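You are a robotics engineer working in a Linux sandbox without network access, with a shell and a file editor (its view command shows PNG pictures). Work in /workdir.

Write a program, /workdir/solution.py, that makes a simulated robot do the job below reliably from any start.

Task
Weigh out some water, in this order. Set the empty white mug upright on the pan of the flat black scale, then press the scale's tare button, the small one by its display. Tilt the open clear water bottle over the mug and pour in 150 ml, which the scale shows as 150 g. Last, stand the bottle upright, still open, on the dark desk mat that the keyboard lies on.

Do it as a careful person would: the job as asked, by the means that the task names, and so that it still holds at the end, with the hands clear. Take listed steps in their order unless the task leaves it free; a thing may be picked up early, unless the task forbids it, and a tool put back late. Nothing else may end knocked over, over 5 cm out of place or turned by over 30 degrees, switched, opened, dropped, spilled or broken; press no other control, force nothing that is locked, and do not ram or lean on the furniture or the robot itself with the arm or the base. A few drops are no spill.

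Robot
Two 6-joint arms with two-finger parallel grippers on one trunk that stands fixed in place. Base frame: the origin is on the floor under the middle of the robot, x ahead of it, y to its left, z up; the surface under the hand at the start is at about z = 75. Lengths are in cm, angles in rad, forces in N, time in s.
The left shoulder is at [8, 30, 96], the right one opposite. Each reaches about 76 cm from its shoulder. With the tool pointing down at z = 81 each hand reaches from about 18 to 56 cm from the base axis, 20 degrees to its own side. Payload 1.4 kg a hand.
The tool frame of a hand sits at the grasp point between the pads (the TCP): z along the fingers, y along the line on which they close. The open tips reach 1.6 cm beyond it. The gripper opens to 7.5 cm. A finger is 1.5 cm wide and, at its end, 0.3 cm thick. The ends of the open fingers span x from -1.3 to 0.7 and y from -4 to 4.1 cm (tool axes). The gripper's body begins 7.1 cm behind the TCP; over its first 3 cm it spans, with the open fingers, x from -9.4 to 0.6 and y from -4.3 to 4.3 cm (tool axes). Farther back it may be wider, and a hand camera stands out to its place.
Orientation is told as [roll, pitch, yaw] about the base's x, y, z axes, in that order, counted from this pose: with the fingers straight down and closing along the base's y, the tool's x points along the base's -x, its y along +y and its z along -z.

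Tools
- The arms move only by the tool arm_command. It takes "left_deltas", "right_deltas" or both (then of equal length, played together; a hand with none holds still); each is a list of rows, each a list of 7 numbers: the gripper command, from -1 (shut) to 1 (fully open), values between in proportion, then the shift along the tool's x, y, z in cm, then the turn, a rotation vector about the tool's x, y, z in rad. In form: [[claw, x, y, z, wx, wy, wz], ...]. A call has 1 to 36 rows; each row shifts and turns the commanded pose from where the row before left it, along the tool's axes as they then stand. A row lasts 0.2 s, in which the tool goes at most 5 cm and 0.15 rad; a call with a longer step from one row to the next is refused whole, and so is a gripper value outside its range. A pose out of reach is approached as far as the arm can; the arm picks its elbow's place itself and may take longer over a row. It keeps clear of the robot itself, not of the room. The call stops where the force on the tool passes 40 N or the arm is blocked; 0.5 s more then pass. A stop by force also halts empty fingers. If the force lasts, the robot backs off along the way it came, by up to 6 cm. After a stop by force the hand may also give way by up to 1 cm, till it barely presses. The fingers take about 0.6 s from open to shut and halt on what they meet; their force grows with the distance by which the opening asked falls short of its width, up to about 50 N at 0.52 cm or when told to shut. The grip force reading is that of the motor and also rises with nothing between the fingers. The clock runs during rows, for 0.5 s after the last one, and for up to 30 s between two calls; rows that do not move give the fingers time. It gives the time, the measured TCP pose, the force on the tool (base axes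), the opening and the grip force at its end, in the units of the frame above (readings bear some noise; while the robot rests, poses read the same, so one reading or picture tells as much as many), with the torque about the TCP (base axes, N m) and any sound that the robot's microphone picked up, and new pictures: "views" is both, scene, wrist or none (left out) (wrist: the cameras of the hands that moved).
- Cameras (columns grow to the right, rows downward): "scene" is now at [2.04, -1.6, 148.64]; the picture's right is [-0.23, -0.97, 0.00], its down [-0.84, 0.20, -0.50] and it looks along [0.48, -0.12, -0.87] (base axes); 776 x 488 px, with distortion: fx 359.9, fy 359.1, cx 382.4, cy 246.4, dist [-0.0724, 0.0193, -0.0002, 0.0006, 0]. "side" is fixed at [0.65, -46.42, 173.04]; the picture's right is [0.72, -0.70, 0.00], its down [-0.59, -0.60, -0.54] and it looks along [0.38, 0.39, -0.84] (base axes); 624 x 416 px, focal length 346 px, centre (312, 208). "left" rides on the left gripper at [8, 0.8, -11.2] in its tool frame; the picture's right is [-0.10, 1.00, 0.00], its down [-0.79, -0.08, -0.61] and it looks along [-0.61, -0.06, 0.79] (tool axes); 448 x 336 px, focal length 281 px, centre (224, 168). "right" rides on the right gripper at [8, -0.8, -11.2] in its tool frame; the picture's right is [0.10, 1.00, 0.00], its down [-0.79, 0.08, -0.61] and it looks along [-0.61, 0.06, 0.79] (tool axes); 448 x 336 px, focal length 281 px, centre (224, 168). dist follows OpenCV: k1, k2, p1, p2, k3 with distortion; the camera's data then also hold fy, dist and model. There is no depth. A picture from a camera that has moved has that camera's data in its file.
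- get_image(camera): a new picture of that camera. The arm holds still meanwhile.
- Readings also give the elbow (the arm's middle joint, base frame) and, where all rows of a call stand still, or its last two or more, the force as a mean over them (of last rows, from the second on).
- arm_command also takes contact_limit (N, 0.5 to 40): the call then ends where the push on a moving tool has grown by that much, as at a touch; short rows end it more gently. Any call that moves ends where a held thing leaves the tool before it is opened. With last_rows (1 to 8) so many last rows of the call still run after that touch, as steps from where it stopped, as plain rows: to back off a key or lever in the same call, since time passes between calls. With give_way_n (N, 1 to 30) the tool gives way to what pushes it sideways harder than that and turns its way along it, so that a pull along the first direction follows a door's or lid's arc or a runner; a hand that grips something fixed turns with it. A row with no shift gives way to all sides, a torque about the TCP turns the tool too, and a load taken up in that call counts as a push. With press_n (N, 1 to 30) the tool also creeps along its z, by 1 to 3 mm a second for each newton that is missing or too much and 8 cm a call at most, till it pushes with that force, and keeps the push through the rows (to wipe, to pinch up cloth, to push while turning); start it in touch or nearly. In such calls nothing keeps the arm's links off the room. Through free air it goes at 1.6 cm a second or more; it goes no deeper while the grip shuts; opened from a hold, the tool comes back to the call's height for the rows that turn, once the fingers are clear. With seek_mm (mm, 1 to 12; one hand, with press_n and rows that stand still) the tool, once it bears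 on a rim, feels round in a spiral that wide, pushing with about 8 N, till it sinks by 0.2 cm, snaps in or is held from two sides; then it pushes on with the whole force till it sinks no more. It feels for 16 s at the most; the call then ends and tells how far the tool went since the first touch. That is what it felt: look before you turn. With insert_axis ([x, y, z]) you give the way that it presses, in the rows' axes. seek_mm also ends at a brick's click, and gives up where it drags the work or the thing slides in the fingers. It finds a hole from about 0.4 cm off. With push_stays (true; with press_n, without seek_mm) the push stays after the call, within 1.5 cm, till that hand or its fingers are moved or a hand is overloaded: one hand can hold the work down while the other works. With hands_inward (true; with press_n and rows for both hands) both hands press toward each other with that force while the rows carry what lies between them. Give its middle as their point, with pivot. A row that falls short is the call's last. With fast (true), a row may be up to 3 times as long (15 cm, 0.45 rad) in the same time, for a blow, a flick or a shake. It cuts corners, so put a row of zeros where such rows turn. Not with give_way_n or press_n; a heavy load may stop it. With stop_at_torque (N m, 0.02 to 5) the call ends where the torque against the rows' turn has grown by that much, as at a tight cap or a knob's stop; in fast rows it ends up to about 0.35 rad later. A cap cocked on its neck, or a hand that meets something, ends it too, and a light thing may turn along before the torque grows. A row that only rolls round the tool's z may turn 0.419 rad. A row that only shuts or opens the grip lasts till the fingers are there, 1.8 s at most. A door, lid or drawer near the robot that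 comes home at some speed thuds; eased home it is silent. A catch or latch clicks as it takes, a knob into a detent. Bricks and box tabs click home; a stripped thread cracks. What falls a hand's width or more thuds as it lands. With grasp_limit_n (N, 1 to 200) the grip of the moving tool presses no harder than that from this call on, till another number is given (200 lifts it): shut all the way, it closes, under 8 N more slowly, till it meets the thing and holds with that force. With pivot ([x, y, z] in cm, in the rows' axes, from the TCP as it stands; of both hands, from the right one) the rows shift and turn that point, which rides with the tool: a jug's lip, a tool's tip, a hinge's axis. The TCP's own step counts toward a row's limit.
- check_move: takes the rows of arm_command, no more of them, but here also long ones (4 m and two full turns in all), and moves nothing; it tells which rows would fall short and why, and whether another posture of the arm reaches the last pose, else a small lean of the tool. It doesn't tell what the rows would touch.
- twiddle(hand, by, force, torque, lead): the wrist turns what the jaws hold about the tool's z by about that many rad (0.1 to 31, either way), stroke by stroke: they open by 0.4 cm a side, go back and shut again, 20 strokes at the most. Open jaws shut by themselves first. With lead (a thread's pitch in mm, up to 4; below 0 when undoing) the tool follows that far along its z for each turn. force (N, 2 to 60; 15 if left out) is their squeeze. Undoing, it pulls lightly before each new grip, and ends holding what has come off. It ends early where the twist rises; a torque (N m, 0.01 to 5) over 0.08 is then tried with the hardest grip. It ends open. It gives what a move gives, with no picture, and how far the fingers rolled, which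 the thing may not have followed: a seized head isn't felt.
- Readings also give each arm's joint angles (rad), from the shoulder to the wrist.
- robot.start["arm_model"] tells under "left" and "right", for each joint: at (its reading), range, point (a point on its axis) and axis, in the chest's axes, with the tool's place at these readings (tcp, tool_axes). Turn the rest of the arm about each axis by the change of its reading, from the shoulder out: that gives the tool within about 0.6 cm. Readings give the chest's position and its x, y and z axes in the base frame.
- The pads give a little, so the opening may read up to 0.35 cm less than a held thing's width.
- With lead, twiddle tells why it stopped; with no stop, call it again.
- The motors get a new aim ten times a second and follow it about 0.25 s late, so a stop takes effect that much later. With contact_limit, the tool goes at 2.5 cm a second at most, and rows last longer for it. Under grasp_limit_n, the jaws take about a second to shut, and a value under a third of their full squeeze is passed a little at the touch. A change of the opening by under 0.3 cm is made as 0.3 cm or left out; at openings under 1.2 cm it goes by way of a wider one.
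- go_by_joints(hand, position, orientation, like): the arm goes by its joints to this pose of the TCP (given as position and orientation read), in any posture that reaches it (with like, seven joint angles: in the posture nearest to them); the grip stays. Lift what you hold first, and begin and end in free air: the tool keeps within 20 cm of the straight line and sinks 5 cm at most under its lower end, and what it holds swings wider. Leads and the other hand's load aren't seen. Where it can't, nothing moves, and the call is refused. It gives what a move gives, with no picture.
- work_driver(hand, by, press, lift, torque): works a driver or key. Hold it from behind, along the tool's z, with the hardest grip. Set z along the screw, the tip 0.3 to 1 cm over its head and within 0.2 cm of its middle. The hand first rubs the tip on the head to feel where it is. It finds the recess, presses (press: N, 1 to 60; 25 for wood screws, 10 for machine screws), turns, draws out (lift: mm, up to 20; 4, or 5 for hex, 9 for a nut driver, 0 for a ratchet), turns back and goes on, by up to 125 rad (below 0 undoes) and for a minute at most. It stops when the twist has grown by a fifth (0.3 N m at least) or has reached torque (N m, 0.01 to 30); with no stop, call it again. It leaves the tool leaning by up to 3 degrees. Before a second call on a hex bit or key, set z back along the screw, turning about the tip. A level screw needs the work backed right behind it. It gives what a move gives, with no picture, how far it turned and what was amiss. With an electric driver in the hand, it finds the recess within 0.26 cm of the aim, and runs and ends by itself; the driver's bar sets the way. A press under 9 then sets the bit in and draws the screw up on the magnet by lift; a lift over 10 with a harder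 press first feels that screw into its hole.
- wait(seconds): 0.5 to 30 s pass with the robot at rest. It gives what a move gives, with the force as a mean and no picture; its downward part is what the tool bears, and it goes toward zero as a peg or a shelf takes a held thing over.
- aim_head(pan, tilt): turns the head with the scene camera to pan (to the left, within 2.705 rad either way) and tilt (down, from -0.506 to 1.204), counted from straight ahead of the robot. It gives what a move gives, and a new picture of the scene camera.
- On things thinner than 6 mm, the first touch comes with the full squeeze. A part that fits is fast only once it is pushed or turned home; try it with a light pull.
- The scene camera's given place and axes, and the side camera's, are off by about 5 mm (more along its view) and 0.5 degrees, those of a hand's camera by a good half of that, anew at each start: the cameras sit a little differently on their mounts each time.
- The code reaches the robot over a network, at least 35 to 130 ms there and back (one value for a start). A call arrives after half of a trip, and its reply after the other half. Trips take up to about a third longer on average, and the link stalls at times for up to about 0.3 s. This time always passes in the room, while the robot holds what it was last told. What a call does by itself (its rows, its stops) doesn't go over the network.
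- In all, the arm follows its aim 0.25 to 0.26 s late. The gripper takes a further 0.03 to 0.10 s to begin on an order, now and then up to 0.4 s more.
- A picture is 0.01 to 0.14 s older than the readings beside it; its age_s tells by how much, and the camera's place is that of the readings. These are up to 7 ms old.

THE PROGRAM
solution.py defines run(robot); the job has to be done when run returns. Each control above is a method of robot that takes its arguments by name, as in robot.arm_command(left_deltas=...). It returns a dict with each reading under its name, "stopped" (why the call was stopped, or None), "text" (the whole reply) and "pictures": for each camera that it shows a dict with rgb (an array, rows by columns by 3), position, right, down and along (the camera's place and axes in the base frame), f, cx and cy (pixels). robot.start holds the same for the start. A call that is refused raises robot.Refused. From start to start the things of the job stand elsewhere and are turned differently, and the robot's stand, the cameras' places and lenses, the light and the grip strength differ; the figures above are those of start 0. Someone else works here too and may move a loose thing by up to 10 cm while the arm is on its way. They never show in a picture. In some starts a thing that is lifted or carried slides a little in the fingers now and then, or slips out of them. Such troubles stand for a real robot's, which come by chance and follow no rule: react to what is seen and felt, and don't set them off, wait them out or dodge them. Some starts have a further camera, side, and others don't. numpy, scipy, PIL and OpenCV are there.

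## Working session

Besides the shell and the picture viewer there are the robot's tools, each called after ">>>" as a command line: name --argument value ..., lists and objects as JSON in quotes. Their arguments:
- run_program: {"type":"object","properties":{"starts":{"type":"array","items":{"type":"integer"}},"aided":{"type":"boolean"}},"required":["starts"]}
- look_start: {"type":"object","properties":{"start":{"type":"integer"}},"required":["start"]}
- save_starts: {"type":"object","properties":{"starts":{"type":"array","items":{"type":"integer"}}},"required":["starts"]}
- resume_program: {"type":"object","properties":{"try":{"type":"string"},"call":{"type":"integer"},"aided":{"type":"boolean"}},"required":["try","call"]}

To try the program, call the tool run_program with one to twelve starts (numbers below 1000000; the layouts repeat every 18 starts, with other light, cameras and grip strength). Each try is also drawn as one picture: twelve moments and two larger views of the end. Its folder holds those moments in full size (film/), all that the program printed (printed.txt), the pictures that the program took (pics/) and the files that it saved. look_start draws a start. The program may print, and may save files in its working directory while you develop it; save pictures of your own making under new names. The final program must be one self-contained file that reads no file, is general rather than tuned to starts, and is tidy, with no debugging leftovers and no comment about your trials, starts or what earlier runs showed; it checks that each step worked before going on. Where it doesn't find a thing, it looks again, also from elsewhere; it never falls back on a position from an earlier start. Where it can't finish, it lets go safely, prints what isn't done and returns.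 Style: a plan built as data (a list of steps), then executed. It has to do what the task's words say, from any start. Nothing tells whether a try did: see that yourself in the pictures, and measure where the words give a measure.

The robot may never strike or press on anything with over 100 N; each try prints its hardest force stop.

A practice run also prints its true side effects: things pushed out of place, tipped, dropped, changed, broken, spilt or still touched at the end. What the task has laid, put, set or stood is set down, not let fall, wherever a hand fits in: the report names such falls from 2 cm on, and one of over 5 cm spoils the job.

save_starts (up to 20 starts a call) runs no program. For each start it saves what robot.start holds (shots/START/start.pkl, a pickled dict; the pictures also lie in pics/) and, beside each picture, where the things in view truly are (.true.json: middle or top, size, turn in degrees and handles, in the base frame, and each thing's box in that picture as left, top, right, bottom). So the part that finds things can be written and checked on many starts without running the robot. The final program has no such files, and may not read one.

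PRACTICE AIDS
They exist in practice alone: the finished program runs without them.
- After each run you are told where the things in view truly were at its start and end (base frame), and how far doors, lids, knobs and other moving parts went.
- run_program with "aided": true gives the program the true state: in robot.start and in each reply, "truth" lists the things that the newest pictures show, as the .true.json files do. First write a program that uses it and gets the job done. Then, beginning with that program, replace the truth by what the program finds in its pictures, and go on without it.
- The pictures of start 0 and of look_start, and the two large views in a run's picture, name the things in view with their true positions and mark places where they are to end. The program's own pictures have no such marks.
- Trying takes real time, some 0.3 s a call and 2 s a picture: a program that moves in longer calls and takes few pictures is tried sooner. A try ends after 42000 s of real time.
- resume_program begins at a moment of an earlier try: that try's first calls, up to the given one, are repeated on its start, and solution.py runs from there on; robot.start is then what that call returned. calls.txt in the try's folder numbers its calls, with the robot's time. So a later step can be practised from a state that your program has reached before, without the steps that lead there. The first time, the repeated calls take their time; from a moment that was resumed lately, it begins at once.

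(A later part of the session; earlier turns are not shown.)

View /workdir/dev/m1.png

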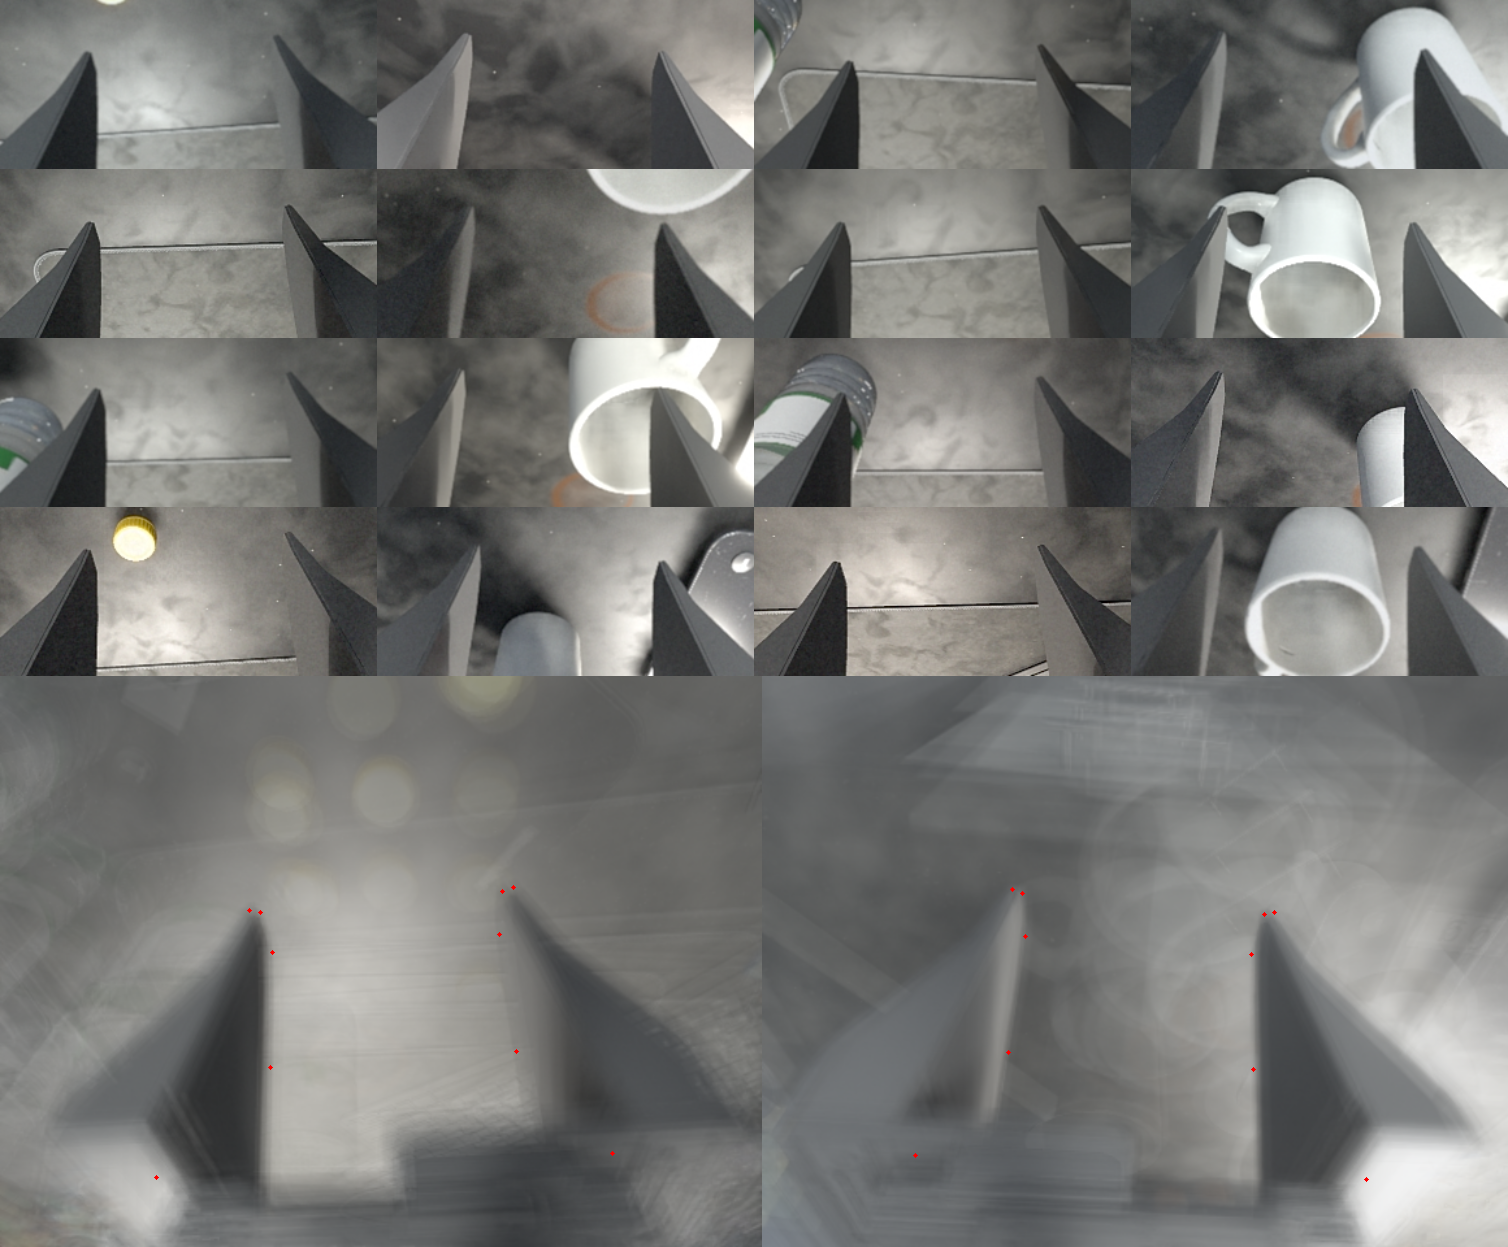

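```bash
cd /workdir/dev; ls -la . src; cat build.sh; cat src/a_head.py src/b_kin.py
```

```text
.:
total 46260
drwxr-xr-x 3 agent agent     4096 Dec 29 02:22 .
drwxr-xr-x 8 agent agent     4096 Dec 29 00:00 ..
-rwxr-xr-x 1 agent agent      192 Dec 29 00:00 build.sh
-rw-r--r-- 1 agent agent     1000 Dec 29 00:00 devtools.py
-rw-r--r-- 1 agent agent     2568 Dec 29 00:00 exp1.py
-rw-r--r-- 1 agent agent     5160 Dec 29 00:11 exp2.py
-rw-r--r-- 1 agent agent     1069 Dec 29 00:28 exp3.py
-rw-r--r-- 1 agent agent     1322 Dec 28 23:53 geo.py
-rw-r--r-- 1 agent agent     2877 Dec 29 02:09 lib.py
-rw-r--r-- 1 agent agent  1878263 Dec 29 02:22 m1.png
-rw-r--r-- 1 agent agent   551126 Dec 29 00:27 m2.png
-rw-r--r-- 1 agent agent  3682530 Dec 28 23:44 m3.png
-rw-r--r-- 1 agent agent     1634 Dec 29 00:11 mock.py
-rw-r--r-- 1 agent agent      615 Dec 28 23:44 mont.py
-rw-r--r-- 1 agent agent 41131306 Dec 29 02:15 ocr.pkl
-rw-r--r-- 1 agent agent      503 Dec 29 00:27 show.py
drwxr-xr-x 2 agent agent     4096 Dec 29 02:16 src
-rw-r--r-- 1 agent agent      804 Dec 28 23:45 summ.py
-rw-r--r-- 1 agent agent      376 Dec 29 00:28 t1.py
-rw-r--r-- 1 agent agent      594 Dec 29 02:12 t10.py
-rw-r--r-- 1 agent agent     1263 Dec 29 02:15 t11.py
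-rw-r--r-- 1 agent agent     1343 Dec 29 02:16 t12.py
-rw-r--r-- 1 agent agent     1746 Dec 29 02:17 t13.py
-rw-r--r-- 1 agent agent     1009 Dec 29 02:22 t14.py
-rw-r--r-- 1 agent agent      395 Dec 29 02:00 t2.py
-rw-r--r-- 1 agent agent     1803 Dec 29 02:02 t3.py
-rw-r--r-- 1 agent agent      304 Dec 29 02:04 t4.py
-rw-r--r-- 1 agent agent      967 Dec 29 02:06 t5.py
-rw-r--r-- 1 agent agent     1031 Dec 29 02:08 t6.py
-rw-r--r-- 1 agent agent      457 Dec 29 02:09 t7.py
-rw-r--r-- 1 agent agent      882 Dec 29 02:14 t8.py
-rw-r--r-- 1 agent agent      423 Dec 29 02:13 t9.py

src:
total 72
drwxr-xr-x 2 agent agent  4096 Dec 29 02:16 .
drwxr-xr-x 3 agent agent  4096 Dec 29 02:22 ..
-rw-r--r-- 1 agent agent  3129 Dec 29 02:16 a_head.py
-rw-r--r-- 1 agent agent  7653 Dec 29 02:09 b_kin.py
-rw-r--r-- 1 agent agent  9797 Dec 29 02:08 c_motion.py
-rw-r--r-- 1 agent agent  3445 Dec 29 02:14 d_view.py
-rw-r--r-- 1 agent agent  7859 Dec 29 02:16 e_outline.py
-rw-r--r-- 1 agent agent  7894 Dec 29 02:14 f_find.py
-rw-r--r-- 1 agent agent  4544 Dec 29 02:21 f_read.py
-rw-r--r-- 1 agent agent 11594 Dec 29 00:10 g_plan.py
#!/bin/bash
# build.sh [extra dev file]: concatenate the parts into solution.py
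cd /workdir/dev; cat src/*.py $@ > ../solution.py; python3 -m py_compile ../solution.py && wc -l ../solution.py
"""Weigh out 150 g of water: mug onto the scale, tare, pour, bottle onto the desk mat.

Lengths are in cm and angles in rad.  Poses are 4 x 4 matrices in the robot's base frame.
"""
import itertools
from dataclasses import dataclass, field
from functools import cache, cached_property

import cv2
import numpy as np
from scipy import ndimage
from scipy.interpolate import CubicSpline
from scipy.spatial.transform import Rotation

TARGET_G = 150
HANDS = ("left", "right")
UP = np.array([0.0, 0.0, 1.0])

# Sizes of the things of the job.
DESK_Z = 75.0
MUG_R, MUG_H = 3.9, 9.5
BOTTLE_R, BOTTLE_H = 3.2, 21.3
BOTTLE_SIDE = ((0, 13.6, 19.3, BOTTLE_H), (BOTTLE_R, BOTTLE_R, 1.3, 1.3))     # heights and radii
LABEL = (6.0, 10.8)                         # lower and upper edge of the bottle's label
RING_R, RING_H = 1.5, 19.9                  # the yellow ring round its neck
SCALE_H = 1.8
MAT_SIZE, MAT_H = (32.2, 43.0), 0.3
DISPLAY, DISPLAY_SIZE = np.array([-10.4, 0, 0]), (2.55, 6.2)     # from the middle of the pan
BUTTON, LOGO = np.array([-10.4, -5.5, 0.3]), np.array([7.2, 0, 0])


class Trouble(Exception):
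    """A step did not work."""


# ---------------------------------------------------------------- geometry

def unit(v):
    v = np.asarray(v, float)
    return v / np.linalg.norm(v, axis=-1, keepdims=True)


def wrap(angle):
    return (angle + np.pi) % (2 * np.pi) - np.pi


def heading(angle):
    return np.array([np.cos(angle), np.sin(angle), 0.0])


def bearing(v):
    return np.arctan2(v[1], v[0])


def at_height(p, z):
    return np.array([p[0], p[1], z], float)


def turn(rotvec):
    return Rotation.from_rotvec(rotvec).as_matrix()


def frame(axes=None, origin=(0, 0, 0)):
    pose = np.eye(4)
    if axes is not None:
        pose[:3, :3] = axes
    pose[:3, 3] = origin
    return pose


def apply(pose, points):
    return np.asarray(points, float) @ pose[:3, :3].T + pose[:3, 3]


def shifted(pose, shift):
    return frame(origin=shift) @ pose


def level(pose, z=None):
    """The pose set upright, at height z if that is given."""
    return frame(turn(bearing(pose[:3, 0]) * UP), at_height(pose[:3, 3], pose[2, 3] if z is None else z))


def tool_axes(yaw, dip):
    """Fingers that point to `yaw`, `dip` below the horizon, and close level."""
    z = np.cos(dip) * heading(yaw) - np.sin(dip) * UP
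    y = heading(yaw + np.pi / 2)
    return np.column_stack([np.cross(y, z), y, z])


def tool_pose(axes, point, target):
    """The pose with these axes that has `point` (tool frame) at `target`."""
    return frame(axes, np.asarray(target, float) - axes @ np.asarray(point, float))


def difference(a, b):
    """Shift and rotation vector that lead from pose a to pose b, in a's axes."""
    step = np.linalg.inv(a) @ b
    return step[:3, 3], Rotation.from_matrix(step[:3, :3]).as_rotvec()


def between(a, b, cm=1.5, rad=0.08):
    """Poses on the straight way from a (left out) to b."""
    shift, rot = difference(a, b)
    n = max(1, int(np.ceil(max(np.linalg.norm(shift) / cm, np.linalg.norm(rot) / rad))))
    return [a @ frame(turn(rot * k / n), shift * k / n) for k in range(1, n + 1)]


# ---------------------------------------------------------------- arm model

def hand_balls(opening):
    """Balls (x, y, z, radius) in the tool frame that cover a hand; the last four are its camera."""
    balls = [(-4.4, 0, z, 3.1) for z in (-17, -14, -11)]
    balls += [(x, y, -8.3, 1.6) for x in (-8.2, -5.8, -3.3, -0.8) for y in (-3, 0, 3)]
    for z, back, r, n in ((1.1, -0.5, 0.5, 1), (-0.1, -2.0, 0.6, 2), (-1.5, -3.2, 0.7, 3),
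                          (-3.0, -4.5, 0.85, 3), (-4.6, -6.8, 1.0, 4), (-6.2, -8.9, 1.15, 5)):
        balls += [(x, side * (opening / 2 + r), z, r) for x in np.linspace(back, 0.5 - r, n) for side in (-1, 1)]
    balls += [(-0.6, y, -7.3, 1.25) for y in (-3, -1.5, 0, 1.5, 3)]
    balls += [(x, 0, -12.2, 1.2) for x in (0.5, 3, 5.5)] + [(8.7, 0, -11.9, 2.1)]
    return np.array(balls, float)


class Kinematics:
    """One arm: swivel, shoulder, elbow, wrist pitch, wrist yaw and roll, measured on arm_model."""

    def __init__(self, model, chest):
        used = [0, 1, 3, 4, 5, 6]
        point = np.array(model["point"])[used] + chest
        axis, at = np.array(model["axis"])[used], np.array(model["at"])[used]
        out = np.cross(axis[1], UP)
        upper, fore = point[2] - point[1], point[3] - point[2]
        along = np.cross(axis[1], axis[4])
        wrist = point[3] + ((point[4] - point[3]) @ along) * along
        self.base = at_height(point[0], point[1][2])
        self.offset = (point[1] - point[0]) @ out
        self.upper, self.fore = np.linalg.norm(upper), np.linalg.norm(fore)
        self.crook = np.arctan2(fore @ out, fore[2]) - at[1] - at[2]
        self.neck = np.linalg.norm(wrist - point[3])
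        self.tcp = np.array(model["tool_axes"]) @ (np.array(model["tcp"]) + chest - wrist)
        limits = np.array(model["range"])[used]
        limits[4] -= limits[4].mean()
        limits[0] = -2.3, 2.3
        self.low, self.high = limits.T

    @staticmethod
    def ray(swivel, angle):
        return np.stack([np.sin(angle) * np.cos(swivel), np.sin(angle) * np.sin(swivel), np.cos(angle)], -1)

    def chain(self, q):
        """For rows of joint angles: the points and axes along the arm, and the tool's poses."""
        swivel, a, b, c, yaw, roll = np.atleast_2d(q).T
        shoulder = self.base + self.offset * self.ray(swivel, np.pi / 2 + 0 * a)
        elbow = shoulder + self.upper * self.ray(swivel, a)
        corner = elbow + 6 * self.ray(swivel, a + b - np.pi / 2)
        pitch = elbow + self.fore * self.ray(swivel, a + b + self.crook)
        along, across = self.ray(swivel, a + b + c), self.ray(swivel, a + b + c + np.pi / 2)
        wrist = pitch + self.neck * along
        z = np.cos(yaw)[:, None] * along + np.sin(yaw)[:, None] * np.cross(along, across)
        x = np.cos(roll)[:, None] * across + np.sin(roll)[:, None] * np.cross(z, across)
        poses = np.tile(np.eye(4), (len(a), 1, 1))
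        poses[:, :3, :3] = np.stack([x, np.cross(z, x), z], -1)
        poses[:, :3, 3] = wrist + poses[:, :3, :3] @ self.tcp
        return shoulder, elbow, corner, pitch, wrist, across, poses

    def poses(self, q):
        return self.chain(q)[-1]

    def joints(self, poses):
        """Joint angles for each pose, elbow up; NaN where the arm is too short."""
        poses = np.asarray(poses).reshape(-1, 4, 4)
        x, z = poses[:, :3, 0], poses[:, :3, 2]
        wrist = poses[:, :3, 3] - poses[:, :3, :3] @ self.tcp - self.base
        swivel = np.arctan2(wrist[:, 1], wrist[:, 0])
        out = self.ray(swivel, np.pi / 2 + 0 * swivel)
        total = np.arctan2((z * out).sum(1), z[:, 2]) % (2 * np.pi)
        along, across = self.ray(swivel, total), self.ray(swivel, total + np.pi / 2)
        yaw = np.arcsin(np.clip((z * np.cross(along, across)).sum(1), -1, 1))
        roll = np.arctan2((x * np.cross(z, across)).sum(1), (x * across).sum(1))
        pitch = wrist - self.neck * along - self.offset * out
        r, h = (pitch * out).sum(1), pitch[:, 2]
        with np.errstate(invalid="ignore"):
            bend = np.arccos((r * r + h * h - self.upper ** 2 - self.fore ** 2) / (2 * self.upper * self.fore))
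        a = np.arctan2(r, h) - np.arctan2(self.fore * np.sin(bend), self.upper + self.fore * np.cos(bend))
        b = bend - self.crook
        return np.stack([swivel, a, b, total - a - b, yaw, roll], -1)

    def slack(self, q):
        """How far each posture is from a joint's end or a singular one; below 0 if out of reach."""
        q = np.atleast_2d(q)
        ends = np.minimum(q - self.low, self.high - q).min(1)
        wrist = self.chain(np.nan_to_num(q))[4]
        singular = np.minimum.reduce([q[:, 2] + self.crook - 0.3, 1.45 - abs(q[:, 4]),
                                      (np.linalg.norm((wrist - self.base)[:, :2], axis=1) - 11) / 20])
        return np.nan_to_num(np.minimum(ends, singular), nan=-1)

    def balls(self, q, carried):
        """Centres and radii of balls that cover the arm and, last, `carried` (tool frame)."""
        shoulder, elbow, corner, pitch, wrist, across, poses = self.chain(np.nan_to_num(q))
        links = [(shoulder + (elbow - shoulder) * t, 4.0) for t in (0.25, 0.5, 0.75)] + [(elbow, 4.8)]
        links += [(corner + (pitch - corner) * t, 3.8) for t in (0, 0.25, 0.5, 0.75, 1)]
        links += [((pitch + wrist) / 2, 3.4), (wrist - 4.5 * across, 3.6), (wrist - 7.5 * across, 3.8)]
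        hand = carried[:, :3] @ poses[:, :3, :3].transpose(0, 2, 1) + poses[:, None, :3, 3]
        centres = np.concatenate([np.stack([c for c, _ in links], 1), hand], 1)
        return centres, np.concatenate([[r for _, r in links], carried[:, 3]])


LINK_BALLS, UPPER_BALLS = 12, 3


def box_distance(points, low, high):
    beyond = np.maximum(np.subtract(low, points), np.subtract(points, high))
    return np.linalg.norm(np.maximum(beyond, 0), axis=-1) + np.minimum(beyond.max(-1), 0)


def column_distance(points, centre, radius, top):
    side = np.linalg.norm(points[..., :2] - np.asarray(centre)[:2], axis=-1) - radius
    above = points[..., 2] - top
    return np.hypot(np.maximum(side, 0), np.maximum(above, 0)) + np.minimum(np.maximum(side, above), 0)


@dataclass
class Space:
    """What one arm has to keep clear of."""
    arm: Kinematics
    carried: np.ndarray                              # balls of the hand and its load
    columns: list = field(default_factory=list)      # (centre, radius, top) of standing things
    others: tuple = None                             # balls of the other arm
    floor: float = DESK_Z

    def clearance(self, q):
        centres, radii = self.arm.balls(q, self.carried)
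        gaps = [box_distance(centres, (-9, -44, 79), (16, 44, 86.4)), column_distance(centres, (-3, 0), 4, 200)]
        gaps += [column_distance(centres, *column) for column in self.columns]
        gap = (np.min(gaps, 0) - radii).min(1)
        gap = np.minimum(gap, (centres[..., 2] - radii)[:, UPPER_BALLS:].min(1) - self.floor)
        hand, hand_radii = centres[:, LINK_BALLS - 3:], radii[LINK_BALLS - 3:]
        gap = np.minimum(gap, (column_distance(hand, self.arm.base, 5.5, 100) - hand_radii).min(1))
        pairs = [(hand, hand_radii, centres[:, :UPPER_BALLS], radii[:UPPER_BALLS]),
                 (centres[:, LINK_BALLS + 15:], radii[LINK_BALLS + 15:], centres[:, 3:7], radii[3:7])]
        if self.others is not None:
            pairs.append((centres, radii + 1, *self.others))
        for a, ra, b, rb in pairs:
            squares = (a * a).sum(-1)[:, :, None] + (b * b).sum(-1)[:, None] - 2 * a @ b.transpose(0, 2, 1)
            gap = np.minimum(gap, (np.sqrt(np.maximum(squares, 0)) - ra[:, None] - rb).min((1, 2)))
        return gap
```

```bash
cd /workdir/dev; cat src/c_motion.py src/d_view.py
```

```text
# ---------------------------------------------------------------- paths

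MIN_SLACK = 0.06


def joint_line(a, b, step=0.05):
    return np.linspace(a, b, 2 + int(np.abs(b - a).max() / step))


def find_path(start, goal, passable, sample, tries=600):
    """Corners of a way between two points of a search space, by two trees that grow together."""
    if passable(start, goal):
        return [start, goal]
    rng = np.random.default_rng(0)
    trees = [[(start, None)], [(goal, None)]]

    def grow(tree, point, reach):
        near = min(range(len(tree)), key=lambda i: np.linalg.norm(tree[i][0] - point))
        origin = tree[near][0]
        point = origin + (point - origin) * min(1, reach / (np.linalg.norm(point - origin) + 1e-9))
        if not passable(origin, point):
            return False
        tree.append((point, near))
        return True

    def branch(tree):
        points, index = [], len(tree) - 1
        while index is not None:
            point, index = tree[index]
            points.append(point)
        return points

    for k in range(tries):
        one, other = trees[k % 2], trees[1 - k % 2]
        if grow(one, sample(rng), rng.uniform(0.2, 1.0)) and grow(other, one[-1][0], np.inf):
            corners = branch(trees[0])[::-1] + branch(trees[1])[1:]
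            for _ in range(30):
                fine = np.concatenate([np.linspace(a, b, 4)[:-1] for a, b in zip(corners, corners[1:])] + [[goal]])
                i, j = np.sort(rng.choice(len(fine), 2, replace=False))
                if i // 3 < (j - 1) // 3 and passable(fine[i], fine[j]):
                    corners = corners[:(i + 2) // 3] + [fine[i], fine[j]] + corners[j // 3 + 1:]
            return corners
    return None


def plan_way(space, start, goal, to_joints, sample, margin):
    """Joint angles along a free way.  Near its ends it may be as tight as the ends are."""
    ends = to_joints(np.array([start, goal]))
    tight, stiff = space.clearance(ends) - 0.3, space.arm.slack(ends) - 0.02
    if not np.isfinite(ends).all():
        return None

    def passable(a, b):
        points = joint_line(a, b)
        away = np.linalg.norm(points[:, None] - np.array([start, goal]), axis=-1)
        q = to_joints(points)
        return bool((space.arm.slack(q) >= np.minimum(MIN_SLACK, (stiff + 0.3 * away).min(1))).all()
                    and (space.clearance(q) >= np.minimum(margin, (tight + 4 * away).min(1))).all())

    corners = find_path(start, goal, passable, sample)
    if corners is None:
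        return None
    return to_joints(np.concatenate([joint_line(a, b) for a, b in zip(corners, corners[1:])]))


# ---------------------------------------------------------------- the robot

class Hand:
    """One arm with its gripper and camera."""

    def __init__(self, rig, name):
        self.rig, self.name = rig, name
        self.arm = Kinematics(rig.reading["arm_model"][name], np.array(rig.reading["chest position"]))
        self.opening = 7.5          # the opening last asked for
        self.camera = np.linalg.inv(self.pose) @ View(rig.reading["pictures"][name]).pose
        self.load = None            # balls of what it holds, in the tool frame

    def read(self, what):
        return np.array(self.rig.reading[f"{self.name}_{what}"])

    @property
    def pose(self):
        axes = Rotation.from_euler("xyz", self.read("orientation")).as_matrix() @ np.diag([-1.0, 1, -1])
        return frame(axes, self.read("position"))

    @property
    def q(self):
        return self.arm.joints(self.pose)[0]

    @property
    def width(self):
        return float(self.read("gripper_width"))

    def shape(self, opening=None):
        balls = hand_balls(self.width if opening is None else opening)
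        return balls if self.load is None else np.vstack([balls, self.load])

    def balls(self, shape=None):
        centres, radii = self.arm.balls(self.q, self.shape() if shape is None else shape)
        return centres[0], radii

    def space(self, columns=(), shape=None, floor=DESK_Z):
        other = next(hand for hand in self.rig.hands.values() if hand is not self)
        centres, radii = other.balls()
        return Space(self.arm, self.shape() if shape is None else shape, list(columns), (centres[None], radii), floor)

    def send(self, steps, **options):
        """Play (shift, rotation vector) steps; tells whether they ran to their end."""
        claw = float(np.clip(self.opening / 3.75 - 1, -1, 1))
        rows = [[claw, *map(float, shift), *map(float, rot)] for shift, rot in steps]
        for k in range(0, len(rows), 36):
            if self.rig.call("arm_command", **{f"{self.name}_deltas": rows[k:k + 36]}, **options)["stopped"]:
                return False
        return True

    def grip(self, opening, **options):
        self.opening = opening
        self.send([(np.zeros(3), np.zeros(3))] * 2, **options)

    def follow(self, poses, speed=1.0, **options):
        """Go through these poses, easing in and out; speed 1 is 15 cm or 0.6 rad a second."""
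        poses = [self.pose, *poses]
        steps = [difference(a, b) for a, b in zip(poses, poses[1:])]
        cost = [max(np.linalg.norm(s) / 3.0, np.linalg.norm(r) / 0.12, 1e-6) / speed for s, r in steps]
        marks = np.concatenate([[0], np.cumsum(cost)])
        n = int(np.ceil(marks[-1] + min(2.0, marks[-1])))
        pace = np.minimum(np.minimum(np.arange(1, n + 1), np.arange(n, 0, -1)), 3)
        aims = [poses[0]]
        for mark in np.cumsum(pace) / pace.sum() * marks[-1]:
            k = min(np.searchsorted(marks, mark) - 1, len(steps) - 1)
            part = (mark - marks[k]) / cost[k]
            aims.append(poses[k] @ frame(turn(steps[k][1] * part), steps[k][0] * part))
        return self.send([difference(a, b) for a, b in zip(aims, aims[1:])], **options)

    def settle(self, goal, within=0.25):
        """Make up for the sag and friction of the joints."""
        for _ in range(3):
            shift, rot = difference(self.pose, goal)
            if np.linalg.norm(shift) < within and np.linalg.norm(rot) < within / 10:
                return
            if np.linalg.norm(shift) > 4 or not self.follow([goal], 0.5):
                raise Trouble(f"the {self.name} hand did not get where it should")

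    def move(self, poses, speed=1.0, within=0.6):
        if not self.follow(poses, speed):
            raise Trouble(f"the {self.name} hand was stopped: {self.rig.reading['stopped']}")
        self.settle(poses[-1], within)

    def line(self, goal, speed=0.6, within=0.25):
        self.move(between(self.pose, goal), speed, within)

    def travel(self, goal, space, within=0.6):
        """Take the empty hand to a pose round whatever stands in the way."""
        start, end = self.q, self.arm.joints(goal)[0]
        low = np.maximum(np.minimum(start, end) - 0.8, self.arm.low)
        high = np.minimum(np.maximum(start, end) + 0.8, self.arm.high)
        for margin in (4.0, 2.5, 1.5):
            way = plan_way(space, start, end, lambda q: q, lambda rng: rng.uniform(low, high), margin)
            if way is not None:
                return self.move(list(self.arm.poses(way)), 1.0, within)
        raise Trouble(f"the {self.name} hand finds no free way")

    def carry(self, goal, space, speed, margin=1.5):
        """Take the load to a pose without tipping it: the hand only shifts and turns about the vertical."""
        here = self.pose
        spin = wrap(bearing(goal[:3, 1]) - bearing(here[:3, 1]))
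        start, end = np.append(here[:3, 3] / 20, 0), np.append(goal[:3, 3] / 20, spin)

        def poses(points):
            result = np.tile(np.eye(4), (len(points), 1, 1))
            result[:, :3, :3], result[:, :3, 3] = turn(points[:, 3:] * UP) @ here[:3, :3], points[:, :3] * 20
            return result

        for rise in (0.0, 0.25):
            low, high = np.minimum(start, end) - (0.7, 0.7, 0, 0.7), np.maximum(start, end) + (0.7, 0.7, rise, 0.7)
            way = plan_way(space, start, end, lambda p: self.arm.joints(poses(p)), lambda rng: rng.uniform(low, high), margin)
            if way is not None:
                return self.move([*self.arm.poses(way[:-1]), goal], speed, 0.4)
        raise Trouble(f"the {self.name} hand finds no free way for its load")

    def rise(self, top=100.5):
        """Draw the hand straight up, leaning it outward only as far as the wrist needs."""
        here = self.pose
        out = unit(at_height(here[:3, 3] - self.arm.base, 0))
        poses = []
        for z in np.arange(here[2, 3] + 1, top + 0.5):
            leans = [frame(turn(np.cross(out, UP) * a) @ here[:3, :3], at_height(here[:3, 3], z) + 6 * a * out)
                     for a in np.arange(0, 1, 0.02)]
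            poses.append(leans[int(np.argmax(self.arm.slack(self.arm.joints(leans)) > 0.1))])
        if poses:
            self.move(poses, 0.7, 1.0)


class Rig:
    """The robot with its latest readings."""

    def __init__(self, robot):
        self.robot, self.reading = robot, dict(robot.start)
        self.room_cameras = [name for name in ("scene", "side") if name in robot.start["pictures"]]
        self.hands = {name: Hand(self, name) for name in HANDS}

    def call(self, tool, **arguments):
        try:
            reply = getattr(self.robot, tool)(**arguments)
        except self.robot.Refused as refusal:
            raise Trouble(f"{tool} was refused: {refusal}") from refusal
        self.reading.update(reply)
        return reply

    def wait(self, seconds):
        self.call("wait", seconds=seconds)

    def balls(self):
        return np.vstack([np.column_stack(hand.balls(hand_balls(hand.width))) for hand in self.hands.values()])

    def look(self, camera):
        return View(self.call("get_image", camera=camera)["pictures"][camera], self.balls())


# ---------------------------------------------------------------- pictures

class View:
    """A picture with its camera, and the balls of the robot that may hide things in it."""

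    def __init__(self, picture, balls=(), play=5):
        self.play = play            # over how many cells of the desk the camera may err
        self.rgb, self.balls = np.ascontiguousarray(picture["rgb"]), np.reshape(balls, (-1, 4))
        self.pose = frame(np.column_stack([picture[k] for k in ("right", "down", "along")]), picture["position"])
        self.focal = np.array([picture["f"], picture.get("fy", picture["f"])])
        self.centre = np.array([picture["cx"], picture["cy"]]) - 0.5
        self.dist = np.array(picture.get("dist", np.zeros(5)), float)

    @property
    def eye(self):
        return self.pose[:3, 3]

    def depth(self, points):
        return (np.asarray(points, float) - self.eye) @ self.pose[:3, 2]

    def project(self, points):
        local = (np.asarray(points, float) - self.eye) @ self.pose[:3, :3]
        x, y = np.moveaxis(local[..., :2] / np.maximum(local[..., 2:], 1e-3), -1, 0)
        k1, k2, p1, p2, _ = self.dist
        r2 = np.minimum(x * x + y * y, 3)
        gain = 1 + k1 * r2 + k2 * r2 * r2
        bent = [x * gain + 2 * p1 * x * y + p2 * (r2 + 2 * x * x), y * gain + p1 * (r2 + 2 * y * y) + 2 * p2 * x * y]
        return np.stack(bent, -1) * self.focal + self.centre

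    @cached_property
    def tones(self):
        """Brightness, as it is and against the surroundings, and how green and how yellow each pixel is."""
        red, green, blue = cv2.split(cv2.GaussianBlur(self.rgb.astype(np.float32), (0, 0), 0.7))
        grey = (red + green + blue) / 3
        return {"grey": grey, "light": grey / (cv2.GaussianBlur(grey, (0, 0), 7) + 12),
                "white": np.minimum(np.minimum(red, green), blue),
                "green": (green - np.maximum(red, blue)) / (grey + 25),
                "yellow": (np.minimum(red, green) - blue) / (grey + 25)}

    @cached_property
    def free_depth(self):
        """How far each pixel sees before the robot is in the way."""
        image = np.full(self.rgb.shape[:2], 1e3, np.float32)
        depths, pixels = self.depth(self.balls[:, :3]), self.project(self.balls[:, :3])
        for k in np.argsort(-depths):
            if depths[k] > 2 * self.balls[k, 3]:
                radius = self.focal[0] * self.balls[k, 3] / depths[k]
                cv2.circle(image, tuple(map(int, pixels[k])), int(radius) + 1, float(depths[k]), -1)
        image[:2], image[-2:], image[:, :2], image[:, -2:] = 0, 0, 0, 0
        return image

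    def inside(self, pixels):
        return ((pixels >= 0) & (pixels < self.rgb.shape[1::-1])).all(-1)

    def shows(self, points, pixels=None):
        depth = self.depth(points)
        pixels = self.project(points) if pixels is None else pixels
        return (depth > 2) & (sample(self.free_depth, pixels, cv2.INTER_NEAREST) > depth)

    def at(self, tone, points):
        return sample(self.tones[tone], self.project(points))


def sample(image, pixels, how=cv2.INTER_LINEAR):
    """The values of an image at an array of pixels."""
    flat = np.clip(pixels, -1e4, 1e4).astype(np.float32).reshape(-1, 2)
    rows = np.resize(flat, (len(flat) // 1024 + 1, 1024, 2))
    values = cv2.remap(image, rows, None, how, borderMode=cv2.BORDER_REPLICATE)
    return values.reshape(-1)[:len(flat)].reshape(pixels.shape[:-1])
```

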